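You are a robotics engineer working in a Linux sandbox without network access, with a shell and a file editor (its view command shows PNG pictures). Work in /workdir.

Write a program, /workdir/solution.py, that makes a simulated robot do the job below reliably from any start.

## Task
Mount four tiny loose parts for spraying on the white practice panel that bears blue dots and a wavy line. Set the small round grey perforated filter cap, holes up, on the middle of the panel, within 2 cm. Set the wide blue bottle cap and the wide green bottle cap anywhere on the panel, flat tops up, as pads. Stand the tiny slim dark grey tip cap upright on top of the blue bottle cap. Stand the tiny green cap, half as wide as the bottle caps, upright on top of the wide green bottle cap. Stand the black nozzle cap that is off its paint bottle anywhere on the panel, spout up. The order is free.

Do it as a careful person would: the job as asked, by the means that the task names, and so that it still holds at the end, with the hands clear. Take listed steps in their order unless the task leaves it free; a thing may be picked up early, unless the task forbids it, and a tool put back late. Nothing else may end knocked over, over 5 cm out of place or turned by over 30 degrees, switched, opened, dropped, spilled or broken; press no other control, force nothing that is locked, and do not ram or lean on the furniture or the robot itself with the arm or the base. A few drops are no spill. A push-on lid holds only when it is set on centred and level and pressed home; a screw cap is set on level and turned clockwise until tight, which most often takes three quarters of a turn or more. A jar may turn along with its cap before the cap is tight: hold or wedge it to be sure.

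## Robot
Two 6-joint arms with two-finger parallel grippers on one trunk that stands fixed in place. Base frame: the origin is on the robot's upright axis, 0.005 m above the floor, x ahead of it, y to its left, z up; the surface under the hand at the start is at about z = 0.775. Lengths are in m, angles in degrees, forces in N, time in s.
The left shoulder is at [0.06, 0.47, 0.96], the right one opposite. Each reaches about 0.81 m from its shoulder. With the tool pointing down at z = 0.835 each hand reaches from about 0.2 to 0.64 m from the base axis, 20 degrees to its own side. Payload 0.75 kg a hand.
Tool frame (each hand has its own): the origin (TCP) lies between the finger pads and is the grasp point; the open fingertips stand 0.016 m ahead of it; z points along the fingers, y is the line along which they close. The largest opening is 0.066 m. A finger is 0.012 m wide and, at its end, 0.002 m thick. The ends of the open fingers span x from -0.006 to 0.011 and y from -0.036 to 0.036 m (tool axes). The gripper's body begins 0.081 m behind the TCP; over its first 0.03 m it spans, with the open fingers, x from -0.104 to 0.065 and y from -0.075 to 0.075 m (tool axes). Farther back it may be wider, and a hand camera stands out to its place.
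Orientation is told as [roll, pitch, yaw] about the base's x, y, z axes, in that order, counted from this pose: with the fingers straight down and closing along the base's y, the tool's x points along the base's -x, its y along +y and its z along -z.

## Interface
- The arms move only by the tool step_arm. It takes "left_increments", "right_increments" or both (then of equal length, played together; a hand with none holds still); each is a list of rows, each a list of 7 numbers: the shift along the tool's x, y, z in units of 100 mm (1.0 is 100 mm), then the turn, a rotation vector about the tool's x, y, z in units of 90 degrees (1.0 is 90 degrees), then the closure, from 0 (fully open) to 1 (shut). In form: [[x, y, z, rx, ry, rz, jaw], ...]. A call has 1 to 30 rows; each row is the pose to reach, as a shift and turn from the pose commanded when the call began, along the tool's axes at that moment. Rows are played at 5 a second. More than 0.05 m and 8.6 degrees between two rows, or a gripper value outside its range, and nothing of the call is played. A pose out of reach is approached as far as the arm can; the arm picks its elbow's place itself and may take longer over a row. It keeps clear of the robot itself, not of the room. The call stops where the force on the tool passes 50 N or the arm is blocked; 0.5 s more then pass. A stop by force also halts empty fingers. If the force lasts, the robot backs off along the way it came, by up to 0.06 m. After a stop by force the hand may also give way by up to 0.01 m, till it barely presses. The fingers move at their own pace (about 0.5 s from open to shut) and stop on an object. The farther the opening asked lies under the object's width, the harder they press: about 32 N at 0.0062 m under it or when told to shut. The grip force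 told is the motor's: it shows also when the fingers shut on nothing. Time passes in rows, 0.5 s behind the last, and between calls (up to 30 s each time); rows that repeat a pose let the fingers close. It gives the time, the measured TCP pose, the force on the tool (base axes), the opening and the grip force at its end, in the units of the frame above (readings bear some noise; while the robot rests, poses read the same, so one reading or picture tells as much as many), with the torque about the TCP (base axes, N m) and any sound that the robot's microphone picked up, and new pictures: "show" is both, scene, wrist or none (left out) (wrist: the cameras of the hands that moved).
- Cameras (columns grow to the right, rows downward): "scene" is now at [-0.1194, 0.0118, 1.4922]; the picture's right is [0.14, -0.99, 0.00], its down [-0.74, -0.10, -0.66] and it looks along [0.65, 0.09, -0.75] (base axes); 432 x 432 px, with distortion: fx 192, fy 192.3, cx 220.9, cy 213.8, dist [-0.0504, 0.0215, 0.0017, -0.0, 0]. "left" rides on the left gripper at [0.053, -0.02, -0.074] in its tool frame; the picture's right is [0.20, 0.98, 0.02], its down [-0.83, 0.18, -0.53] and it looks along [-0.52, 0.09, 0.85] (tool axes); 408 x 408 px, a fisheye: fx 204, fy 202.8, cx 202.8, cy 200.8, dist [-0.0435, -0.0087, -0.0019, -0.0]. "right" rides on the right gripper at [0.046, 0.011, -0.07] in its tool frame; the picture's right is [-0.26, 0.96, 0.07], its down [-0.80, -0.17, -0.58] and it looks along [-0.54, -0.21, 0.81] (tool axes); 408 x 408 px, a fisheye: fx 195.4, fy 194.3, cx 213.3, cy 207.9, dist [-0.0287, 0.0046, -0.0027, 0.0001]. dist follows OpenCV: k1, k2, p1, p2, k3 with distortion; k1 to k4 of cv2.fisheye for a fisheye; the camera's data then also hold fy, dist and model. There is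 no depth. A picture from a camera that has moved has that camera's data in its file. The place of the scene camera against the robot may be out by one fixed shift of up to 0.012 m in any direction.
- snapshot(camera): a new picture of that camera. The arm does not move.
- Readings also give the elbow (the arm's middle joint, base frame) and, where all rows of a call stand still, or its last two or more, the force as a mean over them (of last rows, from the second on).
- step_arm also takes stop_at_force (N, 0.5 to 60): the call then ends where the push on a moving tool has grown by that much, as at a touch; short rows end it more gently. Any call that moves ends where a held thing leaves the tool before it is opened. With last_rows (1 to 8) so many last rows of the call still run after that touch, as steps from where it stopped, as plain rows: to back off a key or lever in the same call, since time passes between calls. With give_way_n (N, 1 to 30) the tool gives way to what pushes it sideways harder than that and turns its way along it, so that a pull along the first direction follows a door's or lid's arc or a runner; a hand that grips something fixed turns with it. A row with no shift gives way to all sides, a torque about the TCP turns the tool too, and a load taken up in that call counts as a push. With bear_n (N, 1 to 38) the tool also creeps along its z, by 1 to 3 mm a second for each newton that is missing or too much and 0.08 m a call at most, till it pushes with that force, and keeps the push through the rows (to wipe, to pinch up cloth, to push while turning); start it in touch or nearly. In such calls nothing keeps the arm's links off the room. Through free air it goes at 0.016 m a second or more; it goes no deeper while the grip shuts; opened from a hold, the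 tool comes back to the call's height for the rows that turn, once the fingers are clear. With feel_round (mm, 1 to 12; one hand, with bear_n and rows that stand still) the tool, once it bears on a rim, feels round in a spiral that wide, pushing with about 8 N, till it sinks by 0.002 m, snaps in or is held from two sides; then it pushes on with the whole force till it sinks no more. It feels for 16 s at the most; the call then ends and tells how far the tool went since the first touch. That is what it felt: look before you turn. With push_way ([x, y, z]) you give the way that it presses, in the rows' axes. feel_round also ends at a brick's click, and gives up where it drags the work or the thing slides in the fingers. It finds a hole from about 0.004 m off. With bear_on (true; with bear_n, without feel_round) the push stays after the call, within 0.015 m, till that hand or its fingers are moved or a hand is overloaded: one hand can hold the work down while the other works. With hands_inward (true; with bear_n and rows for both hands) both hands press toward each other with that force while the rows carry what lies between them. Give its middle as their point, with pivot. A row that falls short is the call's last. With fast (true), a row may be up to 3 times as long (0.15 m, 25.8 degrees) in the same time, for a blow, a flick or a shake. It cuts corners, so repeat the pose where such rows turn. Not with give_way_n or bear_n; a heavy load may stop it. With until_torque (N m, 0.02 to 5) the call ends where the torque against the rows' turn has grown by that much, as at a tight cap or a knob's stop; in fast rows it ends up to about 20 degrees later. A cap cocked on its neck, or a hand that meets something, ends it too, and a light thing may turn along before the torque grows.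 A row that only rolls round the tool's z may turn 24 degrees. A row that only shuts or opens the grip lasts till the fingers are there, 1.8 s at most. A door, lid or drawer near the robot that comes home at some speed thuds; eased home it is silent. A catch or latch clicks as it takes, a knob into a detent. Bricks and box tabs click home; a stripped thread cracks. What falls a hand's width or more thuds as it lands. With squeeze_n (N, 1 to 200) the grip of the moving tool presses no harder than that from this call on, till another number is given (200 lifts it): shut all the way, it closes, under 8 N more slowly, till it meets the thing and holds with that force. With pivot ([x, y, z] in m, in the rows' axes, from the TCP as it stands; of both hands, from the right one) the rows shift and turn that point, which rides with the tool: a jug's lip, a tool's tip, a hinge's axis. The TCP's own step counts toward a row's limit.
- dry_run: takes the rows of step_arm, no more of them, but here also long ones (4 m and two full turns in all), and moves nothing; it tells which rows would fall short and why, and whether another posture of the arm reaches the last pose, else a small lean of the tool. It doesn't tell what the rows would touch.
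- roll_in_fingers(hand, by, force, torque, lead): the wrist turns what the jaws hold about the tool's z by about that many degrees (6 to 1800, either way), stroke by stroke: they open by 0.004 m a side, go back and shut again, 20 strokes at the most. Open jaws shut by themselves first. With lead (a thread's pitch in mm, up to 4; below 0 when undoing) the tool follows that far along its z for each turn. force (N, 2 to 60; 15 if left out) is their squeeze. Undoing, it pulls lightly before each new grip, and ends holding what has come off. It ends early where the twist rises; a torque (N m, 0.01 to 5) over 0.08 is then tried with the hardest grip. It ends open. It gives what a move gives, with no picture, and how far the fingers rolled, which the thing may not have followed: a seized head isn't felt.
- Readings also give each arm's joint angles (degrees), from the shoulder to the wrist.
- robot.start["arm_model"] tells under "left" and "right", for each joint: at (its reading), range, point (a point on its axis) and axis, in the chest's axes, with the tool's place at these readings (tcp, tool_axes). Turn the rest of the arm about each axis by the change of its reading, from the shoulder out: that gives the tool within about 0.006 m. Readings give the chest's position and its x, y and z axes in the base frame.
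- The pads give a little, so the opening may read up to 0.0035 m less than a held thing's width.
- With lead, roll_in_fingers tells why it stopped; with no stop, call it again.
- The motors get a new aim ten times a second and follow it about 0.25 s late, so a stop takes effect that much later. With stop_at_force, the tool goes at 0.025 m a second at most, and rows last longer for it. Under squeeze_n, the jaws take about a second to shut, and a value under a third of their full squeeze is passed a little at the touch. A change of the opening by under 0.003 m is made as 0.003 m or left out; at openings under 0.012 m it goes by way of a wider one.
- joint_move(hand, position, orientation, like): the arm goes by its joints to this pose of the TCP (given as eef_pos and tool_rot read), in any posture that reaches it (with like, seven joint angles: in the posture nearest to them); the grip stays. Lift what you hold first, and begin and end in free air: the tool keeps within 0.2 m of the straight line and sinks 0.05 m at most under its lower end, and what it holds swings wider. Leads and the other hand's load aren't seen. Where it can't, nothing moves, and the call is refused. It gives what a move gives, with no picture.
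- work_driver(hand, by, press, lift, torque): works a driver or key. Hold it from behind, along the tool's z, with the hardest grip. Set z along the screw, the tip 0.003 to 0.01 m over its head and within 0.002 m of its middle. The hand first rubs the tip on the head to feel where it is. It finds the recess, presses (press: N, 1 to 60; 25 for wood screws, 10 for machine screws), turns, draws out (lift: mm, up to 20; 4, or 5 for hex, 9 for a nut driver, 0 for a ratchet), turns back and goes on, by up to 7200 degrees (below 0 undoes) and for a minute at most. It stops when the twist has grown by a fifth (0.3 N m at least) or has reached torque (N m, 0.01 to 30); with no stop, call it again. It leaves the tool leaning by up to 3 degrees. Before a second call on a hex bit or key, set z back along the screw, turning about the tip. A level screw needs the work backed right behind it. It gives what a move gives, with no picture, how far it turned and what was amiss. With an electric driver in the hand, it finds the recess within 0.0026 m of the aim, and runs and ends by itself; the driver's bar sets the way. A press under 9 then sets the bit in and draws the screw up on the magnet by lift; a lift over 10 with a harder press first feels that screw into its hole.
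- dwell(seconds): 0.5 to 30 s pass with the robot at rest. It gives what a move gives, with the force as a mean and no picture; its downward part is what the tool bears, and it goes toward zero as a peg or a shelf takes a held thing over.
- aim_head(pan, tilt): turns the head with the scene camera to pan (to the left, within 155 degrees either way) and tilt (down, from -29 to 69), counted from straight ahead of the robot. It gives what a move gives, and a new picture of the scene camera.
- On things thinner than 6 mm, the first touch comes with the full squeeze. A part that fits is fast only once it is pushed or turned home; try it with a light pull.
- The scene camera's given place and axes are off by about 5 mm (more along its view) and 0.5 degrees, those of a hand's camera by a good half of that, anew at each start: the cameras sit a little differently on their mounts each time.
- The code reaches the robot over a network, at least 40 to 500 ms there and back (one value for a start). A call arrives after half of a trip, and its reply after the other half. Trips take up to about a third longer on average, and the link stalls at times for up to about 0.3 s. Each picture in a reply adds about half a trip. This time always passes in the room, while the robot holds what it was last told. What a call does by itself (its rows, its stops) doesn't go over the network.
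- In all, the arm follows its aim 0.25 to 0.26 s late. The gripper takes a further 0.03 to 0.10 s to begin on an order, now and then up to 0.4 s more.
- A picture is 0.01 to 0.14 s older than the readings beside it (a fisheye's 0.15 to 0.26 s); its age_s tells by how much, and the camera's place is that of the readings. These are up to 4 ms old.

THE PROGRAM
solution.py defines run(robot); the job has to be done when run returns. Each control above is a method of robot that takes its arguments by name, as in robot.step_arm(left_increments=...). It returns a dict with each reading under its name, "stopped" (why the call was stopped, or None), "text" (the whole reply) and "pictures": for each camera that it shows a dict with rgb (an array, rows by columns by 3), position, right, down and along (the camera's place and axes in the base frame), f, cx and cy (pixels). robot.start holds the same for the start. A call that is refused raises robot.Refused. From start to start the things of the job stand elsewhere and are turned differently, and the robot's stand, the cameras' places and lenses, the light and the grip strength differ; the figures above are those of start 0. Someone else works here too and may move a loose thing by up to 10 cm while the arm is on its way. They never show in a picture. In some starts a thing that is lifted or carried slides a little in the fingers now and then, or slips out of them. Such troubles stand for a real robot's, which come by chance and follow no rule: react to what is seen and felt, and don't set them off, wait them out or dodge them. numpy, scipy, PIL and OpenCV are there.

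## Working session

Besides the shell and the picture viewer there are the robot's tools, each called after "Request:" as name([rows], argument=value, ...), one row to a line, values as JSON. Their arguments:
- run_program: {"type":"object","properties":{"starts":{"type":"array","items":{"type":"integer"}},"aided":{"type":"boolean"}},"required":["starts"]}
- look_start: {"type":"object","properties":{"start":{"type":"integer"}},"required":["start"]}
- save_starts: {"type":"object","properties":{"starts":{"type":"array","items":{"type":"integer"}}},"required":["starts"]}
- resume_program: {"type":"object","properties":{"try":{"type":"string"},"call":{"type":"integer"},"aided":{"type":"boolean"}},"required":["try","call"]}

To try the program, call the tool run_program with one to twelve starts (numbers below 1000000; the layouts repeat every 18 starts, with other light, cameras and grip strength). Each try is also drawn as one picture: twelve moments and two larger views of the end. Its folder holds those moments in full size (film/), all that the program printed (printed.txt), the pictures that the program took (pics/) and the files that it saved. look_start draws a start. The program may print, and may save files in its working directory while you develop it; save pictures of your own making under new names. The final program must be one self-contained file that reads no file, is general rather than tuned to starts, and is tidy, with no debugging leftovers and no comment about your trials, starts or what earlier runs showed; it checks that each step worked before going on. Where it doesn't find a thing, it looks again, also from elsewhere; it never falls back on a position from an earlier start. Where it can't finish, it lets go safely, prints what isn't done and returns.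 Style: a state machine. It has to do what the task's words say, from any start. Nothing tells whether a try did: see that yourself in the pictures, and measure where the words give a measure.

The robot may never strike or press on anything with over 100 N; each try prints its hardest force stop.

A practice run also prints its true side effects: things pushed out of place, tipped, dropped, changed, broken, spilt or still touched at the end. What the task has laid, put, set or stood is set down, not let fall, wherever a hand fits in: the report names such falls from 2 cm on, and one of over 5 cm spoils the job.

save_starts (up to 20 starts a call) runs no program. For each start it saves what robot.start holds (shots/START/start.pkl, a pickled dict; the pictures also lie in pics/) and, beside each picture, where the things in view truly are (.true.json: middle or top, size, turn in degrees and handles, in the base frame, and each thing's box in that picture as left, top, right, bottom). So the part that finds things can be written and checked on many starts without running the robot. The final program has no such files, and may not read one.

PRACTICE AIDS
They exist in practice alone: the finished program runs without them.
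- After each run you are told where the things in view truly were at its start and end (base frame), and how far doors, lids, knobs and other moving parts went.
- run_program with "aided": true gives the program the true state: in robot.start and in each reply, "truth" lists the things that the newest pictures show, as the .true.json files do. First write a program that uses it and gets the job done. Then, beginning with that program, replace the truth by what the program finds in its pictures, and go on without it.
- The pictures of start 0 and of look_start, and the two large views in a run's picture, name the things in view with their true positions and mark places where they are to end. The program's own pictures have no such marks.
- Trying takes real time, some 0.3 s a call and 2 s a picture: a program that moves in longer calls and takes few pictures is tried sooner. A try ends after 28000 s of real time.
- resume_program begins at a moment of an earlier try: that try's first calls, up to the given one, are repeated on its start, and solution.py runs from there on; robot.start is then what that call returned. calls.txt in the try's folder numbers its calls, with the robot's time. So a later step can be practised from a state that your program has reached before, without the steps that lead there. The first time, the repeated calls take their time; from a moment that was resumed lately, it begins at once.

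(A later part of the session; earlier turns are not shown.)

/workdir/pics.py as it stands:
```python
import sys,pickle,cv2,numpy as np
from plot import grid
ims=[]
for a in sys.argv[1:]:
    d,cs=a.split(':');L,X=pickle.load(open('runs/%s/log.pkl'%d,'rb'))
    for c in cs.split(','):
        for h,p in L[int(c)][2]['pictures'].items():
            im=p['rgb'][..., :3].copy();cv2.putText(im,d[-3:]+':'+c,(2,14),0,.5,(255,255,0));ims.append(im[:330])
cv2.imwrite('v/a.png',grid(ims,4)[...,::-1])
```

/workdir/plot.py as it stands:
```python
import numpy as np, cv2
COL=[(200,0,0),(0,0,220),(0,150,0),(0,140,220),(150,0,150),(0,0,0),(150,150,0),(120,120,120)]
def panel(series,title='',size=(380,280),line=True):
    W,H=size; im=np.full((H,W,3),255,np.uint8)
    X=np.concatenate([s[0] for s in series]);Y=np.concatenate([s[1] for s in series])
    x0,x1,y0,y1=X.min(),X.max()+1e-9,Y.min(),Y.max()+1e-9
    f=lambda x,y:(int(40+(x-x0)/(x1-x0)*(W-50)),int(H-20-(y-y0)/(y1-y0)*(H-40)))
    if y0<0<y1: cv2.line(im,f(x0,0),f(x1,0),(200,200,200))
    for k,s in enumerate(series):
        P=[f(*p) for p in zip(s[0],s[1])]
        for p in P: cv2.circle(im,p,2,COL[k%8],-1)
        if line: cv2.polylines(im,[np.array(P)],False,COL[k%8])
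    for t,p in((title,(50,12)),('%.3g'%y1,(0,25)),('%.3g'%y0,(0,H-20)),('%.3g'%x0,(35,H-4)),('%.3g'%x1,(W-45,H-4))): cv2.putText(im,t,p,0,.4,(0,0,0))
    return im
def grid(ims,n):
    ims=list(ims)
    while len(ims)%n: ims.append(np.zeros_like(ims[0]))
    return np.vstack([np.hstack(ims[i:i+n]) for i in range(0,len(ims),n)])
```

Request:
run_program(starts=[2,4,5,6,9,11,12,13,14,15,16,17], aided=true)

```text
start 2: the program ran to its end; ended at 381 s after 185 calls; force stops 0; side effects: none; picture: runs/014_start2/film.png
truly, at the start (base frame, m): filter cap middle [0.406, -0.165, 0.777], turned 11.0 degrees; practice panel middle [0.321, 0.037, 0.774], turned -175.0 degrees; bottle cap middle [0.468, -0.157, 0.78], turned -93.0 degrees; bottle cap middle [0.454, 0.239, 0.78], turned -134.0 degrees; small tip cap middle [0.227, -0.063, 0.782], turned 138.0 degrees; spare green cap middle [0.308, 0.254, 0.779], turned 10.0 degrees; nozzle cap middle [0.39, 0.227, 0.789], turned -78.0 degrees; used cotton swab middle [0.601, 0.173, 0.774], turned -85.0 degrees; mixing cup middle [0.588, 0.376, 0.793], turned -51.0 degrees; airbrush needle stop middle [0.57, -0.318, 0.778], turned to 0.0 degrees (shut 0.0, open 360.0); air hose middle [0.64, 0.074, 0.781]; kitchen roll middle [0.351, 0.63, 0.893], turned 51.0 degrees; airbrush middle [0.565, -0.384, 0.781], turned -83.0 degrees
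truly, at the end (base frame, m): filter cap middle [0.322, 0.038, 0.78], turned 32.0 degrees; practice panel middle [0.321, 0.037, 0.774], turned -175.0 degrees; bottle cap middle [0.274, 0.008, 0.783], turned -64.0 degrees; bottle cap middle [0.269, 0.057, 0.783], turned -167.0 degrees; small tip cap middle [0.273, 0.007, 0.801], turned 137.0 degrees; spare green cap middle [0.266, 0.057, 0.798], turned -25.0 degrees; nozzle cap middle [0.368, 0.066, 0.792], turned -94.0 degrees; kitchen roll middle [0.351, 0.63, 0.893], turned 51.0 degrees; airbrush middle [0.565, -0.384, 0.781], turned -83.0 degrees; airbrush needle stop middle [0.57, -0.318, 0.778], turned to 0.0 degrees (shut 0.0, open 360.0); mixing cup middle [0.588, 0.376, 0.793], turned -51.0 degrees; detail brush middle [0.642, -0.395, 0.775], turned 170.0 degrees; cleaning pot lid middle [0.651, -0.483, 0.829], turned -127.0 degrees; nozzle cap middle [0.704, -0.36, 0.912], turned -89.0 degrees; water bottle middle [0.549, 0.699, 0.871], turned -175.0 degrees; cleaning pot middle [0.662, -0.492, 0.804], turned -127.0 degrees
truly, parts that move: airbrush needle stop turns from 0 (shut) to 360 (open) degrees: 0 at the start, 0 to 0 on the way, 0 at the end; paint mixer shaft turns from 0 (shut) to 360 (open) degrees: 0 at the start, 0 to 0 on the way, 0 at the end; airbrush air button slides from 0 (shut) to 2 (open) mm: -0 at the start, -0 to -0 on the way, -0 at the end; airbrush paint lever turns from 0 (shut) to 22 (open) degrees: -0 at the start, -0 to -0 on the way, -0 at the end
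sur * * * cho app wit cho sea cho app wit * * * cho ins fin | real 709 cpu 106 MB 352

start 4: the program ran to its end; ended at 335 s after 170 calls; force stops 0; side effects: none; picture: runs/014_start4/film.png
truly, at the start (base frame, m): filter cap middle [0.369, -0.183, 0.782], turned 108.0 degrees; practice panel middle [0.328, 0.014, 0.779], turned -92.0 degrees; bottle cap middle [0.51, -0.169, 0.786], turned -50.0 degrees; bottle cap middle [0.485, 0.207, 0.786], turned -142.0 degrees; small tip cap middle [0.405, -0.105, 0.788], turned -26.0 degrees; spare green cap middle [0.403, 0.108, 0.784], turned 116.0 degrees; nozzle cap middle [0.415, 0.215, 0.794], turned -93.0 degrees; airbrush needle stop middle [0.639, -0.327, 0.783], turned to 0.0 degrees (shut 0.0, open 360.0); air hose middle [0.655, 0.06, 0.787]
truly, at the end (base frame, m): filter cap middle [0.331, 0.014, 0.785], turned 125.0 degrees; practice panel middle [0.328, 0.013, 0.779], turned -92.0 degrees; bottle cap middle [0.303, -0.038, 0.789], turned -23.0 degrees; bottle cap middle [0.306, 0.062, 0.789], turned -167.0 degrees; small tip cap middle [0.303, -0.038, 0.807], turned -12.0 degrees; spare green cap middle [0.307, 0.062, 0.803], turned 104.0 degrees; nozzle cap middle [0.354, 0.063, 0.797], turned -96.0 degrees; kitchen roll middle [0.49, 0.58, 0.9], turned -23.0 degrees; measuring jug middle [0.642, 0.495, 0.836], turned -76.0 degrees; airbrush needle stop middle [0.639, -0.327, 0.783], turned to 0.0 degrees (shut 0.0, open 360.0); airbrush middle [0.64, -0.392, 0.787], turned -78.0 degrees
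truly, parts that move: airbrush needle stop turns from 0 (shut) to 360 (open) degrees: 0 at the start, 0 to 0 on the way, 0 at the end; airbrush air button slides from 0 (shut) to 2 (open) mm: -0 at the start, -0 to -0 on the way, -0 at the end; paint mixer shaft turns from 0 (shut) to 360 (open) degrees: 0 at the start, 0 to 0 on the way, 0 at the end
sur * * * * * * cho ins fin | real 659 cpu 91 MB 352

start 5: the program ran to its end; ended at 579 s after 253 calls; force stops 0; side effects: none; picture: runs/014_start5/film.png
truly, at the start (base frame, m): filter cap middle [0.517, -0.256, 0.784], turned -38.0 degrees; practice panel middle [0.381, 0.027, 0.782], turned -128.0 degrees; bottle cap middle [0.508, -0.167, 0.788], turned -50.0 degrees; bottle cap middle [0.489, 0.211, 0.788], turned -118.0 degrees; small tip cap middle [0.442, -0.22, 0.79], turned 46.0 degrees; spare green cap middle [0.325, 0.249, 0.787], turned -101.0 degrees; nozzle cap middle [0.418, 0.225, 0.797], turned -49.0 degrees; mixing cup middle [0.6, 0.379, 0.8], turned -43.0 degrees; used cotton swab middle [0.64, 0.16, 0.782], turned -84.0 degrees; air hose middle [0.659, 0.067, 0.789]; airbrush needle stop middle [0.625, -0.332, 0.786], turned to 0.0 degrees (shut 0.0, open 360.0); measuring jug middle [0.656, 0.487, 0.838], turned -117.0 degrees; used paper wad middle [0.779, 0.293, 0.794]; airbrush middle [0.621, -0.398, 0.789], turned -81.0 degrees; mixing cup middle [0.75, 0.433, 0.8], turned -108.0 degrees; nozzle cap middle [0.76, -0.37, 0.92], turned -87.0 degrees
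truly, at the end (base frame, m): filter cap middle [0.381, 0.026, 0.787], turned -6.0 degrees; practice panel middle [0.381, 0.027, 0.782], turned -128.0 degrees; bottle cap middle [0.37, -0.032, 0.791], turned -30.0 degrees; bottle cap middle [0.392, 0.082, 0.791], turned -136.0 degrees; small tip cap middle [0.372, -0.031, 0.809], turned 67.0 degrees; spare green cap middle [0.391, 0.084, 0.806], turned -111.0 degrees; nozzle cap middle [0.328, 0.004, 0.8], turned -74.0 degrees; kitchen roll middle [0.327, 0.686, 0.887], turned 30.0 degrees; mixing cup middle [0.6, 0.379, 0.8], turned -43.0 degrees; airbrush needle stop middle [0.625, -0.332, 0.786], turned to 0.0 degrees (shut 0.0, open 360.0); airbrush middle [0.621, -0.398, 0.789], turned -81.0 degrees; measuring jug middle [0.656, 0.487, 0.838], turned -117.0 degrees; water bottle middle [0.512, 0.719, 0.879], turned -103.0 degrees
truly, parts that move: airbrush needle stop turns from 0 (shut) to 360 (open) degrees: 0 at the start, 0 to 0 on the way, 0 at the end; paint mixer shaft turns from 0 (shut) to 360 (open) degrees: 0 at the start, 0 to 0 on the way, 0 at the end; airbrush air button slides from 0 (shut) to 2 (open) mm: -0 at the start, -0 to -0 on the way, -0 at the end; airbrush paint lever turns from 0 (shut) to 22 (open) degrees: -0 at the start, -0 to -0 on the way, -0 at the end
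sur * cho app gra car tak car set cho sea cho app gra car tak car set cho sea * * * * * cho ins fin | real 886 cpu 119 MB 348

start 6: the program ran to its end; ended at 388 s after 188 calls; force stops 0; side effects: none; picture: runs/014_start6/film.png
truly, at the start (base frame, m): filter cap middle [0.501, -0.261, 0.776], turned 55.0 degrees; practice panel middle [0.444, 0.044, 0.773], turned -35.0 degrees; bottle cap middle [0.539, -0.171, 0.779], turned -113.0 degrees; bottle cap middle [0.544, 0.216, 0.779], turned -107.0 degrees; small tip cap middle [0.444, -0.143, 0.781], turned -136.0 degrees; spare green cap middle [0.477, 0.31, 0.778], turned 131.0 degrees; nozzle cap middle [0.472, 0.216, 0.788], turned -143.0 degrees; air hose middle [0.697, 0.054, 0.78]
truly, at the end (base frame, m): filter cap middle [0.447, 0.042, 0.779], turned 83.0 degrees; practice panel middle [0.446, 0.042, 0.773], turned -35.0 degrees; bottle cap middle [0.392, 0.051, 0.782], turned -87.0 degrees; bottle cap middle [0.42, 0.092, 0.782], turned -171.0 degrees; small tip cap middle [0.393, 0.052, 0.8], turned -114.0 degrees; spare green cap middle [0.42, 0.091, 0.797], turned 108.0 degrees; nozzle cap middle [0.498, 0.036, 0.791], turned -156.0 degrees; kitchen roll middle [0.527, 0.566, 0.884], turned -174.0 degrees; airbrush needle stop middle [0.654, -0.333, 0.777], turned to 0.0 degrees (shut 0.0, open 360.0); airbrush middle [0.648, -0.398, 0.78], turned -83.0 degrees
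truly, parts that move: airbrush needle stop turns from 0 (shut) to 360 (open) degrees: 0 at the start, 0 to 0 on the way, 0 at the end; airbrush air button slides from 0 (shut) to 2 (open) mm: -0 at the start, -0 to -0 on the way, -0 at the end; paint mixer shaft turns from 0 (shut) to 360 (open) degrees: 0 at the start, 0 to 0 on the way, 0 at the end
sur * * * * * cho app wit cho sea * cho ins fin | real 738 cpu 104 MB 352

start 9: the program ran to its end; ended at 736 s after 365 calls; force stops 0; side effects: none; picture: runs/014_start9/film.png
truly, at the start (base frame, m): filter cap middle [0.411, -0.241, 0.79], turned 137.0 degrees; practice panel middle [0.332, -0.094, 0.787], turned 127.0 degrees; bottle cap middle [0.492, -0.244, 0.794], turned -60.0 degrees; bottle cap middle [0.524, 0.149, 0.794], turned -82.0 degrees; small tip cap middle [0.269, -0.245, 0.796], turned -42.0 degrees; spare green cap middle [0.411, 0.064, 0.792], turned -106.0 degrees; nozzle cap middle [0.461, 0.152, 0.802], turned -103.0 degrees; airbrush needle stop middle [0.587, -0.417, 0.792], turned to 0.0 degrees (shut 0.0, open 360.0); airbrush middle [0.576, -0.481, 0.795], turned -88.0 degrees; nozzle cap middle [0.716, -0.471, 0.926], turned -94.0 degrees; used cotton swab middle [0.661, 0.07, 0.788], turned -90.0 degrees
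truly, at the end (base frame, m): filter cap middle [0.333, -0.094, 0.793], turned 158.0 degrees; practice panel middle [0.332, -0.094, 0.787], turned 127.0 degrees; bottle cap middle [0.345, -0.147, 0.797], turned -39.0 degrees; bottle cap middle [0.53, 0.152, 0.794], turned -82.0 degrees; small tip cap middle [0.269, -0.245, 0.796], turned -42.0 degrees; spare green cap middle [0.411, 0.064, 0.792], turned -106.0 degrees; nozzle cap middle [0.461, 0.152, 0.802], turned -103.0 degrees; kitchen roll middle [0.564, 0.498, 0.897], turned 63.0 degrees; airbrush needle stop middle [0.587, -0.417, 0.792], turned to 0.0 degrees (shut 0.0, open 360.0); airbrush middle [0.576, -0.481, 0.795], turned -88.0 degrees; detail brush middle [0.652, -0.499, 0.789], turned 165.0 degrees
truly, parts that move: airbrush needle stop turns from 0 (shut) to 360 (open) degrees: 0 at the start, 0 to 0 on the way, 0 at the end; paint mixer shaft turns from 0 (shut) to 360 (open) degrees: 0 at the start, 0 to 0 on the way, 0 at the end; airbrush air button slides from 0 (shut) to 2 (open) mm: -0 at the start, -0 to -0 on the way, -0 at the end; airbrush paint lever turns from 0 (shut) to 22 (open) degrees: -0 at the start, -0 to -0 on the way, -0 at the end
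Not done: the filter cap is not mounted.
Not done: the blue bottle cap is not mounted.
Not done: the green bottle cap is not mounted.
Not done: the tiny green cap is not mounted.
Not done: the nozzle cap is not mounted.
Not done: the tip cap is not mounted.
sur * * cho app gra car tak car set cho sea cho app gra car tak car set cho sea cho app gra car tak car set cho sea cho app gra car tak car set cho sea cho app gra car tak car set cho fin | real 1086 cpu 174 MB 371

start 11: the program ran to its end; ended at 631 s after 312 calls; force stops 0; side effects: none; picture: runs/014_start11/film.png
truly, at the start (base frame, m): filter cap middle [0.506, -0.171, 0.785], turned -102.0 degrees; practice panel middle [0.43, 0.038, 0.782], turned 33.0 degrees; bottle cap middle [0.535, -0.216, 0.789], turned -101.0 degrees; bottle cap middle [0.513, 0.17, 0.789], turned -56.0 degrees; small tip cap middle [0.372, -0.279, 0.791], turned -28.0 degrees; spare green cap middle [0.361, 0.203, 0.787], turned 141.0 degrees; nozzle cap middle [0.43, 0.172, 0.797], turned -130.0 degrees; airbrush needle stop middle [0.647, -0.372, 0.786], turned to 0.0 degrees (shut 0.0, open 360.0); airbrush middle [0.644, -0.438, 0.789], turned -81.0 degrees
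truly, at the end (base frame, m): filter cap middle [0.429, 0.038, 0.788], turned -51.0 degrees; practice panel middle [0.43, 0.038, 0.782], turned 33.0 degrees; bottle cap middle [0.402, -0.01, 0.792], turned -75.0 degrees; bottle cap middle [0.514, 0.171, 0.789], turned -57.0 degrees; small tip cap middle [0.372, -0.279, 0.791], turned -28.0 degrees; spare green cap middle [0.361, 0.203, 0.787], turned 141.0 degrees; nozzle cap middle [0.43, 0.172, 0.797], turned -130.0 degrees; kitchen roll middle [0.484, 0.515, 0.896], turned -12.0 degrees; airbrush needle stop middle [0.647, -0.372, 0.786], turned to 0.0 degrees (shut 0.0, open 360.0); mixing cup middle [0.651, 0.37, 0.801], turned -120.0 degrees; airbrush middle [0.644, -0.438, 0.789], turned -81.0 degrees; water bottle middle [0.566, 0.681, 0.88], turned 139.0 degrees
truly, parts that move: airbrush needle stop turns from 0 (shut) to 360 (open) degrees: 0 at the start, 0 to 0 on the way, 0 at the end; airbrush air button slides from 0 (shut) to 2 (open) mm: -0 at the start, -0 to -0 on the way, -0 at the end; paint mixer shaft turns from 0 (shut) to 360 (open) degrees: 0 at the start, 0 to 0 on the way, 0 at the end
Not done: the filter cap is not mounted.
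Not done: the blue bottle cap is not mounted.
Not done: the green bottle cap is not mounted.
Not done: the tiny green cap is not mounted.
Not done: the nozzle cap is not mounted.
Not done: the tip cap is not mounted.
sur * * cho app gra car tak car set cho sea cho sea cho app gra car tak car set cho sea cho sea cho app gra car tak car set cho fin | real 962 cpu 170 MB 365

start 12: the program ran to its end; ended at 299 s after 158 calls; force stops 0; side effects: none; picture: runs/014_start12/film.png
truly, at the start (base frame, m): filter cap middle [0.395, -0.115, 0.793], turned 50.0 degrees; practice panel middle [0.385, 0.036, 0.79], turned -111.0 degrees; bottle cap middle [0.515, -0.168, 0.797], turned -136.0 degrees; bottle cap middle [0.491, 0.218, 0.797], turned -57.0 degrees; small tip cap middle [0.352, -0.271, 0.799], turned -93.0 degrees; spare green cap middle [0.314, 0.197, 0.795], turned -163.0 degrees; nozzle cap middle [0.399, 0.229, 0.805], turned -61.0 degrees; airbrush needle stop middle [0.636, -0.315, 0.794], turned to 0.0 degrees (shut 0.0, open 360.0); airbrush middle [0.636, -0.381, 0.798], turned -79.0 degrees; used cotton swab middle [0.633, 0.177, 0.791], turned -81.0 degrees; kitchen roll middle [0.518, 0.493, 0.908], turned -177.0 degrees; nozzle cap middle [0.773, -0.348, 0.929], turned -85.0 degrees; detail brush middle [0.714, -0.386, 0.792], turned 174.0 degrees
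truly, at the end (base frame, m): filter cap middle [0.386, 0.036, 0.796], turned 61.0 degrees; practice panel middle [0.385, 0.036, 0.79], turned -111.0 degrees; bottle cap middle [0.346, 0.0, 0.8], turned -111.0 degrees; bottle cap middle [0.379, 0.092, 0.8], turned -76.0 degrees; small tip cap middle [0.347, 0.001, 0.818], turned -69.0 degrees; spare green cap middle [0.379, 0.092, 0.814], turned -166.0 degrees; nozzle cap middle [0.424, 0.076, 0.808], turned -73.0 degrees; kitchen roll middle [0.518, 0.493, 0.908], turned -177.0 degrees; airbrush needle stop middle [0.636, -0.315, 0.794], turned to 0.0 degrees (shut 0.0, open 360.0); airbrush middle [0.636, -0.381, 0.798], turned -79.0 degrees; mixing cup middle [0.662, 0.4, 0.809], turned -121.0 degrees; measuring jug middle [0.668, 0.511, 0.847], turned -36.0 degrees
truly, parts that move: airbrush needle stop turns from 0 (shut) to 360 (open) degrees: 0 at the start, 0 to 0 on the way, 0 at the end; paint mixer shaft turns from 0 (shut) to 360 (open) degrees: 0 at the start, 0 to 0 on the way, 0 at the end; airbrush air button slides from 0 (shut) to 2 (open) mm: -0 at the start, -0 to -0 on the way, -0 at the end
sur * * * * * * cho ins fin | real 609 cpu 83 MB 354

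start 13: the program ran to its end; ended at 585 s after 253 calls; force stops 0; side effects: none; picture: runs/014_start13/film.png
truly, at the start (base frame, m): filter cap middle [0.324, -0.228, 0.793], turned 92.0 degrees; practice panel middle [0.432, 0.078, 0.79], turned 1.0 degrees; bottle cap middle [0.498, -0.171, 0.797], turned -118.0 degrees; bottle cap middle [0.482, 0.206, 0.797], turned -101.0 degrees; small tip cap middle [0.327, -0.045, 0.799], turned -8.0 degrees; spare green cap middle [0.284, 0.314, 0.795], turned -17.0 degrees; nozzle cap middle [0.414, 0.201, 0.805], turned -139.0 degrees; used cotton swab middle [0.628, 0.146, 0.79], turned -84.0 degrees
truly, at the end (base frame, m): filter cap middle [0.427, 0.083, 0.796], turned 105.0 degrees; practice panel middle [0.427, 0.084, 0.79], turned 1.0 degrees; bottle cap middle [0.378, 0.058, 0.8], turned -94.0 degrees; bottle cap middle [0.376, 0.105, 0.8], turned -132.0 degrees; small tip cap middle [0.379, 0.057, 0.818], turned 2.0 degrees; spare green cap middle [0.373, 0.11, 0.814], turned -27.0 degrees; nozzle cap middle [0.474, 0.109, 0.808], turned -142.0 degrees; mixing cup middle [0.601, 0.412, 0.809], turned -71.0 degrees; airbrush needle stop middle [0.605, -0.346, 0.794], turned to 0.0 degrees (shut 0.0, open 360.0); airbrush middle [0.601, -0.411, 0.797], turned -82.0 degrees; measuring jug middle [0.618, 0.552, 0.847], turned -41.0 degrees; detail brush middle [0.678, -0.421, 0.791], turned 171.0 degrees
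truly, parts that move: airbrush needle stop turns from 0 (shut) to 360 (open) degrees: 0 at the start, 0 to 0 on the way, 0 at the end; paint mixer shaft turns from 0 (shut) to 360 (open) degrees: 0 at the start, 0 to 0 on the way, 0 at the end; airbrush air button slides from 0 (shut) to 2 (open) mm: -0 at the start, -0 to -0 on the way, -0 at the end
sur * cho sea * * cho app wit * cho sea * cho app gra wit cho sea * cho ins fin | real 876 cpu 116 MB 353

start 14: the program ran to its end; ended at 428 s after 211 calls; force stops 0; side effects: none; picture: runs/014_start14/film.png
truly, at the start (base frame, m): filter cap middle [0.338, -0.325, 0.783], turned 86.0 degrees; practice panel middle [0.337, 0.03, 0.78], turned -130.0 degrees; bottle cap middle [0.498, -0.206, 0.786], turned -72.0 degrees; bottle cap middle [0.504, 0.176, 0.786], turned -85.0 degrees; small tip cap middle [0.302, -0.113, 0.788], turned -94.0 degrees; spare green cap middle [0.359, 0.195, 0.785], turned -166.0 degrees; nozzle cap middle [0.433, 0.17, 0.795], turned -94.0 degrees; airbrush needle stop middle [0.59, -0.384, 0.784], turned to 0.0 degrees (shut 0.0, open 360.0); air hose middle [0.676, 0.003, 0.787]
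truly, at the end (base frame, m): filter cap middle [0.338, 0.025, 0.786], turned 120.0 degrees; practice panel middle [0.337, 0.024, 0.78], turned -129.0 degrees; bottle cap middle [0.326, -0.03, 0.789], turned -43.0 degrees; bottle cap middle [0.347, 0.076, 0.789], turned -99.0 degrees; small tip cap middle [0.326, -0.028, 0.807], turned -91.0 degrees; spare green cap middle [0.341, 0.079, 0.804], turned -173.0 degrees; nozzle cap middle [0.286, 0.001, 0.798], turned -114.0 degrees; kitchen roll middle [0.473, 0.637, 0.902], turned 82.0 degrees; airbrush needle stop middle [0.59, -0.384, 0.784], turned to 0.0 degrees (shut 0.0, open 360.0); airbrush middle [0.581, -0.449, 0.787], turned -86.0 degrees; measuring jug middle [0.665, 0.489, 0.836], turned -72.0 degrees; mixing cup middle [0.672, 0.36, 0.799], turned -34.0 degrees; detail brush middle [0.658, -0.464, 0.781], turned 167.0 degrees
truly, parts that move: airbrush needle stop turns from 0 (shut) to 360 (open) degrees: 0 at the start, 0 to 0 on the way, 0 at the end; airbrush air button slides from 0 (shut) to 2 (open) mm: -0 at the start, -0 to -0 on the way, -0 at the end; paint mixer shaft turns from 0 (shut) to 360 (open) degrees: 0 at the start, 0 to 0 on the way, 0 at the end; airbrush paint lever turns from 0 (shut) to 22 (open) degrees: -0 at the start, -0 to -0 on the way, -0 at the end
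sur * * * cho sea cho app wit * cho sea * * cho ins fin | real 767 cpu 109 MB 351

start 15: the program ran to its end; ended at 322 s after 176 calls; force stops 0; side effects: none; picture: runs/014_start15/film.png
truly, at the start (base frame, m): filter cap middle [0.411, -0.218, 0.791], turned -172.0 degrees; practice panel middle [0.43, -0.067, 0.788], turned 160.0 degrees; bottle cap middle [0.504, -0.166, 0.794], turned -74.0 degrees; bottle cap middle [0.475, 0.224, 0.794], turned -55.0 degrees; small tip cap middle [0.343, -0.287, 0.796], turned 32.0 degrees; spare green cap middle [0.271, 0.098, 0.793], turned 30.0 degrees; nozzle cap middle [0.407, 0.214, 0.803], turned -62.0 degrees; used cotton swab middle [0.622, 0.176, 0.788], turned -81.0 degrees; air hose middle [0.655, 0.068, 0.795]; airbrush needle stop middle [0.629, -0.317, 0.792], turned to 0.0 degrees (shut 0.0, open 360.0); mixing cup middle [0.61, 0.414, 0.807], turned -101.0 degrees
truly, at the end (base frame, m): filter cap middle [0.432, -0.071, 0.794], turned -161.0 degrees; practice panel middle [0.431, -0.071, 0.788], turned 160.0 degrees; bottle cap middle [0.376, -0.077, 0.797], turned -56.0 degrees; bottle cap middle [0.393, -0.03, 0.797], turned -98.0 degrees; small tip cap middle [0.377, -0.075, 0.815], turned 51.0 degrees; spare green cap middle [0.392, -0.032, 0.812], turned 34.0 degrees; nozzle cap middle [0.48, -0.063, 0.806], turned -77.0 degrees; kitchen roll middle [0.415, 0.565, 0.898], turned -8.0 degrees; measuring jug middle [0.565, 0.57, 0.844], turned -10.0 degrees; airbrush needle stop middle [0.629, -0.317, 0.792], turned to 0.0 degrees (shut 0.0, open 360.0); airbrush middle [0.629, -0.382, 0.795], turned -79.0 degrees; water bottle middle [0.512, 0.702, 0.885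], turned 47.0 degrees
truly, parts that move: airbrush needle stop turns from 0 (shut) to 360 (open) degrees: 0 at the start, 0 to 0 on the way, 0 at the end; paint mixer shaft turns from 0 (shut) to 360 (open) degrees: 0 at the start, 0 to 0 on the way, 0 at the end; airbrush air button slides from 0 (shut) to 2 (open) mm: -0 at the start, -0 to -0 on the way, -0 at the end
sur * * * * * * cho ins fin | real 653 cpu 83 MB 348

start 16: the program ran to its end; ended at 327 s after 167 calls; force stops 0; side effects: none; picture: runs/014_start16/film.png
truly, at the start (base frame, m): filter cap middle [0.478, -0.171, 0.789], turned -44.0 degrees; practice panel middle [0.35, -0.141, 0.787], turned 102.0 degrees; bottle cap middle [0.495, -0.247, 0.793], turned -75.0 degrees; bottle cap middle [0.485, 0.161, 0.793], turned -72.0 degrees; small tip cap middle [0.285, -0.36, 0.795], turned 36.0 degrees; spare green cap middle [0.268, 0.093, 0.792], turned 57.0 degrees; nozzle cap middle [0.399, 0.146, 0.802], turned -73.0 degrees; used cotton swab middle [0.631, 0.092, 0.787], turned -85.0 degrees; air hose middle [0.665, -0.002, 0.794]; mixing cup middle [0.626, 0.304, 0.805], turned -119.0 degrees; measuring jug middle [0.611, 0.415, 0.843], turned -100.0 degrees
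truly, at the end (base frame, m): filter cap middle [0.351, -0.143, 0.792], turned -31.0 degrees; practice panel middle [0.35, -0.143, 0.787], turned 102.0 degrees; bottle cap middle [0.336, -0.197, 0.796], turned -56.0 degrees; bottle cap middle [0.315, -0.097, 0.796], turned -98.0 degrees; spare green cap middle [0.316, -0.097, 0.811], turned 44.0 degrees; nozzle cap middle [0.366, -0.088, 0.805], turned -118.0 degrees; kitchen roll middle [0.451, 0.532, 0.904], turned -8.0 degrees; measuring jug middle [0.611, 0.415, 0.843], turned -100.0 degrees; airbrush needle stop middle [0.604, -0.4, 0.791], turned to 0.0 degrees (shut 0.0, open 360.0); airbrush middle [0.6, -0.465, 0.794], turned -82.0 degrees
truly, parts that move: airbrush needle stop turns from 0 (shut) to 360 (open) degrees: 0 at the start, 0 to 0 on the way, 0 at the end; paint mixer shaft turns from 0 (shut) to 360 (open) degrees: 0 at the start, 0 to 0 on the way, 0 at the end; airbrush paint lever turns from 0 (shut) to 22 (open) degrees: -0 at the start, -0 to -0 on the way, -0 at the end; airbrush air button slides from 0 (shut) to 2 (open) mm: -0 at the start, -0 to -0 on the way, -0 at the end
sur * * * * * * cho ins fin | real 631 cpu 81 MB 351

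start 17: the program ran to its end; ended at 313 s after 168 calls; force stops 0; side effects: none; picture: runs/014_start17/film.png
truly, at the start (base frame, m): filter cap middle [0.474, -0.276, 0.793], turned 133.0 degrees; practice panel middle [0.354, 0.037, 0.79], turned -140.0 degrees; bottle cap middle [0.503, -0.201, 0.797], turned -101.0 degrees; bottle cap middle [0.527, 0.192, 0.797], turned -95.0 degrees; small tip cap middle [0.396, -0.118, 0.799], turned -100.0 degrees; spare green cap middle [0.336, 0.171, 0.795], turned -33.0 degrees; nozzle cap middle [0.461, 0.211, 0.805], turned -121.0 degrees; air hose middle [0.664, 0.035, 0.797]; used cotton swab middle [0.671, 0.123, 0.79], turned -90.0 degrees
truly, at the end (base frame, m): filter cap middle [0.357, 0.033, 0.796], turned 162.0 degrees; practice panel middle [0.357, 0.033, 0.79], turned -140.0 degrees; bottle cap middle [0.335, -0.019, 0.8], turned -73.0 degrees; bottle cap middle [0.377, 0.077, 0.8], turned -138.0 degrees; small tip cap middle [0.339, -0.018, 0.818], turned -88.0 degrees; spare green cap middle [0.378, 0.076, 0.814], turned -36.0 degrees; nozzle cap middle [0.299, 0.023, 0.808], turned -148.0 degrees; kitchen roll middle [0.609, 0.522, 0.912], turned 125.0 degrees; airbrush needle stop middle [0.596, -0.364, 0.794], turned to 0.0 degrees (shut 0.0, open 360.0); airbrush middle [0.585, -0.428, 0.797], turned -88.0 degrees; detail brush middle [0.661, -0.446, 0.791], turned 165.0 degrees; cleaning pot lid middle [0.656, -0.537, 0.845], turned -131.0 degrees; nozzle cap middle [0.726, -0.417, 0.929], turned -94.0 degrees
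truly, parts that move: airbrush needle stop turns from 0 (shut) to 360 (open) degrees: 0 at the start, 0 to 0 on the way, 0 at the end; paint mixer shaft turns from 0 (shut) to 360 (open) degrees: 0 at the start, 0 to 0 on the way, 0 at the end; airbrush air button slides from 0 (shut) to 2 (open) mm: -0 at the start, -0 to -0 on the way, -0 at the end
sur * * * * * * cho ins fin | real 617 cpu 84 MB 354
```

```bash
cd /workdir; for s in 9 11 5; do echo == $s; grep -B3 TAKE_BACK runs/014_start$s/dev.txt | cut -c1-190 | head -9; done; echo; awk '/^APPROACH/{p=1} p' runs/014_start13/dev.txt | awk '/^SEARCH|^INSPECT/{q=1} /^CHOOSE/{q=0} !(q&&/ mv/)' | cut -c1-200 | head -150
```

```text
== 9
   mv 98 l [518.4 151.4  41.7] err [-0.8 -0.2 -4.8] [ 0.3  0.2 -0.1] F [-3.3, 0.8, -9.7]
   mv 99 l [317.1 -38.5  41.7] err [1.6 1.  1. ] [-0.1  0.1  0.2] F [-11.4, 23.2, 0.1]
   look 100 232 le [ 0.3 -1.4 -0.9] [-0.1 -0.1 -0. ] w 33.0 tips [318.6 -37.1  42.5] | bo [324. -36.] foot 822.0 tilt 0
TAKE_BACK t=192
--
   mv 138 l [521.1 150.2  42.1] err [-1.4  0.7 -4.4] [0.1 0.5 0.1] F [-2.9, 1.4, -9.7]
   mv 139 l [317.  -40.3  42.1] err [1.5 0.9 0.2] [ 0.  -0.2  0.2] F [-12.5, 23.6, 0.2]
   look 140 242 le [ 0.6 -0.6 -1.2] [-0.1 -0.2  0. ] w 33.0 tips [318.8 -39.   41.9] | bo [323. -37.] foot 821.0 tilt 0
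TAKE_BACK t=281
== 11
   mv 94 l [519.2 164.4  41.5] err [-0.1  0.3 -2.7] [ 0.   0.1 -0.3] F [-2.7, 1.8, -8.5]
   mv 95 l [377.5  27.1  41.5] err [0.6 0.5 0.4] [0.1 0.  0.1] F [-13.9, 17.5, 0.6]
   look 96 374 le [-0.  -1.2 -0.1] [-0.1  0.  -0. ] w 32.8 tips [377.7  27.   41.7] | bo [374.  32.] foot 816.0 tilt 0
TAKE_BACK t=196
--
   mv 172 l [519.3 165.3  42.2] err [-0.7 -0.1 -2.9] [ 0.  -0.   0.1] F [-3.1, 1.2, -8.3]
   mv 173 l [377.6  26.9  42.2] err [ 0.1  0.5 -0.2] [0.  0.1 0. ] F [-13.8, 18.3, 0.5]
   look 174 377 le [ 0.4 -1.   0. ] [-0.  -0.1 -0. ] w 32.8 tips [377.3  26.3  42.4] | bo [373.  31.] foot 816.0 tilt 0
TAKE_BACK t=355
== 5
   mv 79 r [ 512.  -168.    40.7] err [ 0.9  0.2 -1.1] [ 0.1 -0.1 -0. ] F [6.1, 2.6, -7.0]
   mv 80 r [373.9 -29.7  40.7] err [1.6 0.9 1.5] [ 0.2 -0.1 -0.2] F [-13.7, -20.4, 0.1]
   look 81 354 le [-0.1  0.2  0.3] [0.1 0.1 0.1] w 33.2 tips [375.  -27.5  43.4] | bo [371. -26.] foot 817.0 tilt 0
TAKE_BACK t=182
--
   mv 118 r [ 511.5 -169.9   39.2] err [ 0.1 -0.5 -3.6] [-0.1  0.3 -0. ] F [0.6, -0.2, -9.3]
   mv 119 r [373.6 -30.4  39.2] err [1.9 0.8 1.5] [ 0.2 -0.3 -0.3] F [-12.9, -20.2, 0.4]
   look 120 360 le [-0.1 -0.  -0.2] [0.  0.1 0.1] w 33.2 tips [375.3 -28.6  42.9] | bo [372. -27.] foot 818.0 tilt 0
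TAKE_BACK t=277

APPROACH t=107 filter cap right 30 0 0
   mv 60 r [ 323.  -235.    59.8] err [-0.   0.3  2.6] [-0.3 -0.3 -0.2] F [9.7, 8.8, -3.0]
   look 61 626 le [-0.2 -1.1 -0.6] [ 0.  -0.1  0.2] w 65.9 tips [ 322.3 -236.    61.6] | fi [ 324. -228.] foot 789.0 tilt 0
   find filter cap 1 [ 322.5 -235.5    0. ] 1.01 / 0.19
   mv 62 r [ 322.5 -235.5   26.7] err [ 2.6 -0.5  1.6] [ 0.1 -0.  -0.1] F [1.0, -1.6, 7.1]
   look 63 244 le [ 0.1 -2.4 -1.2] [-0.  -0.2 -0.2] w 42.0 tips [ 325.8 -238.    28. ] | fi [ 324. -228.] foot 789.0 tilt 0
   find filter cap 1 [ 322.5 -235.5    0. ] 0.86 / 0.22
GRASP t=147
   mv 64 r [ 322.5 -235.5    4.7] err [ 1.7 -1.2  8. ] [-0.7  0.4 -0.3] F [4.6, -0.9, 5.6]
   fingers 73 0.0 -> 22.9 6.4
CARRY t=161
   mv 74 r [ 319.9 -238.5   39.1] err [ 0.1 -0.8  2.5] [-0.8  0.   0.4] F [-1.4, -2.0, -12.1]
   mv 75 r [433.2  65.5  39.1] err [-3.1 -0.5 -2.9] [-0.6  0.2  0.2] F [-16.9, -24.3, -0.3]
   look 76 140 le [ 1.  -1.  -0.3] [ 0.1  0.1 -0.2] w 22.9 tips [429.8  67.3  36.7] | fi [429.  80.] foot 820.0 tilt 1
SET_DOWN t=172
   mv 77 r [433.2  65.5   7.1] err [-0.1 -0.  -0.3] [-0.  -0.3  0.4] F [6.1, 9.8, 7.4]
   fingers 78 42.0 -> 42.0 0.0
   mv 79 r [434.5  64.8  65. ] err [-1.9  0.3 -0.4] [-0.4 -0.1  0.2] F [-1.5, -3.7, -9.1]
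   look 80 278 le [0.2 0.1 0.7] [ 0.3  0.1 -0.1] w 42.0 tips [431.1  65.8  62.7] | fi [426.  82.] foot 792.0 tilt 0
   find filter cap 1 [429.5  73.    3. ] 0.79 / 0.18
CHOOSE t=180
SEARCH t=180
CHOOSE t=221
APPROACH t=221 blue bottle cap right 15 0 0
   mv 102 l [280. 380. 210.] err [-0.  -2.2 -0.2] [-0.1 -0.1 -0. ] F [10.5, -5.5, 1.9]
   mv 103 r [ 497. -181.   62.] err [ 0.7 -0.4 -0.9] [-0.2  0.5  0.1] F [-14.8, -10.3, 1.9]
   look 104 644 le [ 0.2 -0.6  0. ] [-0.1 -0.2 -0. ] w 65.9 tips [ 498.1 -182.    60.6] | bo [ 498. -171.] foot 789.0 tilt 0
   find blue bottle cap 1 [ 497. -181.    0.] 0.94 / 0.24
   mv 105 r [ 497. -181.   29.] err [1.4 2.2 0.6] [0.1 0.  0.3] F [4.0, 2.5, 5.2]
   look 106 271 le [ 0.9 -1.3 -0.1] [-0.1 -0.2  0. ] w 50.8 tips [ 498.7 -179.9   29.5] | bo [ 498. -171.] foot 789.0 tilt 0
   find blue bottle cap 1 [ 497. -181.    0.] 0.99 / 0.30
GRASP t=248
   mv 107 r [ 497. -181.    7.] err [-0.3  1.   1.9] [ 0.2 -0.   0.2] F [3.7, 3.4, 5.4]
   fingers 111 0.0 -> 32.8 9.3
CARRY t=256
   mv 112 r [ 496.3 -181.6   41.3] err [-1.2 -0.3 -0.2] [ 0.1 -0.   0.1] F [0.8, -0.4, -9.7]
   mv 113 r [379.   47.3  41.3] err [-1.3 -1.3 -1.8] [-0.4  0.2  0.2] F [-16.1, -25.0, -0.9]
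   look 114 281 le [0.7 0.3 0.4] [ 0.2 -0.  -0.1] w 32.8 tips [377.2  46.6  38.2] | bo [375.  56.] foot 817.0 tilt 0
SET_DOWN t=265
   mv 115 r [379.   47.3   9.3] err [0.4 0.4 2.7] [-0.1 -0.3  0.2] F [5.1, 6.4, 9.2]
   fingers 124 52.0 -> 51.9 0.0
   mv 125 r [379.9  47.5  65. ] err [-1.3 -0.9 -1.1] [-0.2  0.2 -0.1] F [-2.5, -3.4, -9.6]
   look 126 363 le [ 0.4 -0.3  1.3] [ 0.1  0.  -0.2] w 51.9 tips [378.3  45.8  63. ] | bo [378.  58.] foot 792.0 tilt 0
   find blue bottle cap 1 [380.9  49.1   3. ] 0.80 / 0.32
CHOOSE t=282
APPROACH t=282 green bottle cap left 0 0 -15
   mv 127 r [ 280. -380.  210.] err [ 0.5 -0.  -0.2] [ 0.2 -0.2  0.1] F [11.2, 5.4, 3.3]
   mv 128 l [487. 197.  62.] err [ 0.8  1.7 -1.6] [-0.  -0.1  0.4] F [-15.6, 10.2, -1.5]
   look 129 653 le [ 0.1 -0.6 -0.1] [-0.1  0.1 -0.2] w 65.9 tips [488.3 197.6  61.4] | bo [482. 206.] foot 789.0 tilt 0
   find green bottle cap 1 [487.5 197.    0. ] 0.89 / 0.31
   mv 130 l [487.5 197.   29. ] err [ 0.4  0.7 -0.5] [ 0.1 -0.1  0.2] F [4.1, -2.1, 5.1]
   look 131 303 le [ 0.5 -0.9 -0.5] [-0.   0.1 -0.1] w 52.1 tips [487.2 198.1  27.9] | bo [482. 206.] foot 789.0 tilt 0
   find green bottle cap 1 [487. 197.   0.] 0.98 / 0.28
GRASP t=299
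   mv 132 l [487. 197.   7.] err [0.9 0.9 0.4] [0.3 0.3 0.1] F [4.1, -1.7, 5.8]
   fingers 137 0.0 -> 34.0 0.0
CARRY t=308
   mv 138 l [487.5 196.7  43. ] err [ 0.3 -1.  -1.4] [-0.2 -0.  -0.3] F [-1.4, -0.3, -8.7]
   mv 139 l [378.9  97.6  43. ] err [ 0.9 -0.5  0.3] [-0.1 -0.   0. ] F [8.2, -7.3, -4.6]
   look 140 348 le [-0.  -0.1  0. ] [-0.  -0.  -0.2] w 33.2 tips [379.5  97.6  44.1] | bo [376. 105.] foot 825.0 tilt 0
SET_DOWN t=316
   mv 141 l [378.9  97.6  11. ] err [ 0.9 -0.2  1.6] [-0.1 -0.3 -0. ] F [2.5, -2.7, 5.4]
   fingers 143 52.0 -> 52.3 0.1
   mv 144 l [379.7  97.3  65. ] err [-0.4  0.6 -1.2] [ 0.  -0.1 -0.3] F [-1.2, 1.5, -8.7]
   look 145 537 le [ 0.7 -0.7  1.2] [-0.1  0.  -0.2] w 52.3 tips [380.   97.6  64.8] | bo [376. 105.] foot 792.0 tilt 0
   find green bottle cap 1 [379.6  97.6   3. ] 1.05 / 0.31
CHOOSE t=325
APPROACH t=325 tiny green cap left 0 0 0
   mv 146 l [290. 308.  61.] err [-1.  -2.6 -0.1] [ 0.1  0.1 -0.1] F [8.8, -9.1, -3.0]
   look 147 662 le [0.4 0.2 0.2] [-0.   0.1 -0. ] w 65.9 tips [288.7 306.9  59.7] | sm [284. 314.] foot 789.0 tilt 0
   find tiny green cap 1 [289.5 308.5   0. ] 0.65 / -0.15
   mv 148 l [289.5 308.5  28. ] err [1.  1.5 2.7] [-0.1 -0.1 -0. ] F [3.7, -0.8, 5.8]
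   look 149 336 le [-0.1 -0.1  0.1] [-0.1  0.1  0.1] w 35.9 tips [290.  309.1  29.8] | sm [284. 314.] foot 789.0 tilt 0
   find tiny green cap 1 [294. 307.   0.] 0.60 / 0.18
WITHDRAW t=336
   fingers 150 35.0 -> 35.9 0.0
   mv 151 l [289.6 308.6  65. ] err [-0.2  0.8 -0. ] [ 0.   0.1 -0.3] F [-0.9, -0.8, -9.1]
CHOOSE t=340
APPROACH t=340 tiny green cap left 0 0 0
   mv 152 l [294. 307.  61.] err [ 0.5 -0.4  1.5] [-0.1 -0.3  0. ] F [-8.7, 5.0, 1.6]
   look 153 707 le [0.  0.1 0.1] [0.  0.1 0.1] w 65.9 tips [294.8 306.9  62.4] | sm [284. 314.] foot 789.0 tilt 0
   find tiny green cap 1 [292.5 308.    0. ] 0.58 / 0.15
   mv 154 l [292.5 308.   28. ] err [ 1.1 -0.9  0.2] [-0.1 -0.2  0.1] F [2.7, -2.4, 5.1]
   look 155 333 le [-1.1  0.6 -0.8] [0.  0.2 0.1] w 35.9 tips [292.7 308.3  27.2] | sm [284. 314.] foot 789.0 tilt 0
   find tiny green cap 1 [293.5 307.5   0. ] 0.58 / 0.17
GRASP t=347
   mv 156 l [293.5 307.5   6. ] err [ 0.8 -1.3  1.3] [-0.2 -0.2  0. ] F [2.0, -2.4, 6.8]
   fingers 158 0.0 -> 16.8 6.0
CARRY t=353
   mv 159 l [293.2 307.7  40.5] err [ 0.2 -0.5 -0.9] [ 0.   0.2 -0.2] F [-2.4, -0.6, -9.9]
   mv 160 l [379.3  97.9  40.5] err [-0.2  1.4 -1.9] [ 0.1 -0.   0.4] F [-11.0, 13.6, 0.3]
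   look 161 253 le [ 0.  -0.6  0.1] [-0.   0.1 -0. ] w 16.8 tips [380.6  97.9  38.9] | bo [376. 105.] foot 792.0 tilt 0 | sm [374. 110.] foot 822.0 tilt 0
   find green bottle cap 1 [379.6  97.6   3. ] 1.16 / 0.60
SET_DOWN t=362
   mv 162 l [379.3  97.9  24.5] err [ 0.4 -0.1  0.2] [0.1 0.1 0.3] F [2.2, -3.7, 6.0]
   fingers 163 35.0 -> 34.9 0.1
   mv 164 l [379.6  98.4  65. ] err [ 0.2 -0.1 -2.4] [ 0.1  0.  -0.3] F [-1.1, 1.0, -8.3]
   look 165 472 le [-0.  -0.1  0.4] [ 0.1  0.1 -0.2] w 34.9 tips [379.9  98.6  63.5] | bo [376. 105.] foot 792.0 tilt 0 | sm [373. 110.] foot 808.0 tilt 0
   find tiny green cap 1 [375.1  73.1  19. ] 0.36 / 0.33
CHOOSE t=369
SEARCH t=369
   find tiny green cap 10 [175. 240.   0.] 0.09 / 0.09
   find tiny green cap 10 [380.  87.   3.] 0.12 / 0.12
   find tiny green cap 10 [376.6 101.6  19. ] 0.62 / -0.01
   find tiny green cap 10 [373.9  86.1  19. ] -0.48 / -0.62
CHOOSE t=410
APPROACH t=410 nozzle cap left 5 0 0
   mv 187 r [ 280. -380.  210.] err [ 1.3  2.4 -0.5] [ 0.3 -0.2  0.1] F [11.5, 6.4, 3.4]
   mv 188 l [419. 193.  63.] err [ 0.6  1.4 -0. ] [0.2 0.3 0.3] F [-10.0, 9.1, 2.2]
   look 189 612 le [ 0.3 -0.5  0.1] [-0.   0.1 -0.1] w 65.7 tips [420.5 193.6  62.6] | no [414. 201.] foot 789.0 tilt 0
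   find nozzle cap 1 [419. 194.   0.] 0.66 / 0.44
   mv 190 l [419. 194.  30.] err [-0.1 -0.6  1.4] [-0.1 -0.1  0.2] F [3.2, -1.4, 5.4]
   look 191 314 le [ 0.8 -0.6 -0.1] [-0.  -0.1 -0. ] w 41.8 tips [418.7 193.   31. ] | no [414. 201.] foot 789.0 tilt 0
   find nozzle cap 1 [419.  193.5   0. ] 0.75 / 0.40
GRASP t=435
   mv 192 l [419.  193.5   8. ] err [-0.4 -0.4  1.2] [0.1 0.  0.3] F [2.6, -2.1, 5.5]
   fingers 194 0.0 -> 23.7 0.3
CARRY t=441
   mv 195 l [418.1 194.2  42.1] err [-0.5 -0.5 -2.2] [-0.2 -0.  -0.2] F [-1.9, 0.5, -8.5]
   mv 196 l [477.7 100.7  42.1] err [-0.1  0.4 -1.1] [ 0.2 -0.1  0.3] F [-16.8, 15.4, -0.3]
   look 197 201 le [ 0.  -1.3  0.6] [-0.2  0.  -0.2] w 23.3 tips [476.9 101.1  40.8] | no [475. 110.] foot 822.0 tilt 0
SET_DOWN t=448
   mv 198 l [477.7 100.7  10.1] err [-0.9 -0.7  0.6] [0.3 0.4 0.1] F [-0.5, 0.5, 5.9]
   fingers 199 42.0 -> 42.2 0.1
   mv 200 l [476.9  99.3  65. ] err [ 0.6  0.2 -1.8] [ 0.2 -0.1 -0.1] F [-0.6, 1.7, -6.7]
   look 201 408 le [ 0.1 -0.5  0. ] [-0.   0.1 -0.2] w 42.2 tips [477.6 100.4  62.9] | no [474. 109.] foot 792.0 tilt 0
   find nozzle cap 1 [478.1  99.4   3. ] 0.88 / 0.46
CHOOSE t=456
APPROACH t=456 tip cap left 10 0 0
   mv 202 l [329. -53.  65.] err [1.  0.  0.2] [ 0.  -0.2  0.1] F [-7.7, 16.2, 0.7]
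   look 203 588 le [-0.1 -0.2 -0.3] [ 0.1 -0.1 -0. ] w 65.9 tips [330.  -52.4  65. ] | tip [327. -45.] foot 789.0 tilt 0
   find tip cap 1 [328. -52.   0.] 1.15 / 0.29
   mv 204 l [328. -52.  32.] err [-0.1  0.3 -0.8] [ 0.1 -0.  -0.1] F [-1.5, 2.7, 3.1]
   look 205 205 le [-0.2 -0.2 -0.3] [ 0.  -0.1  0. ] w 30.0 tips [327.8 -51.4  29.1] | tip [327. -45.] foot 789.0 tilt 0
   find tip cap 1 [328. -52.   0.] 1.25 / 0.54
GRASP t=466
   mv 206 l [328. -52.  10.] err [ 0.  -0.1 -0. ] [0.3 0.1 0.1] F [1.9, -5.3, 5.1]
   fingers 207 0.0 -> 18.1 0.0
WITHDRAW t=470
   fingers 208 29.0 -> 29.2 0.2
   mv 209 l [328.5 -51.7  65. ] err [ 0.2 -0.6  0.3] [-0.4 -0.1  0. ] F [-0.5, 2.2, -7.8]
CHOOSE t=474
SEARCH t=474
   find tip cap 10 [329. -52.   0.] 0.69 / 0.38
   find tip cap 10 [478. 106.   3.] 0.27 / 0.26
   find tip cap 10 [417.6 131.6  19. ] 0.10 / 0.09
   find tip cap 10 [382.9  13.1  19. ] -0.15 / -0.16
CHOOSE t=514
APPROACH t=514 tip cap left 10 0 0
   mv 231 r [ 280. -380.  210.] err [ 1.6  2.9 -0.3] [ 0.2 -0.2  0.3] F [11.9, 5.8, 3.3]
```

```bash
cd /workdir && python3 pics.py 014_start9:100 014_start11:96 014_start5:81 014_start13:80,147,149,155,165
```

```text
(no output)
```

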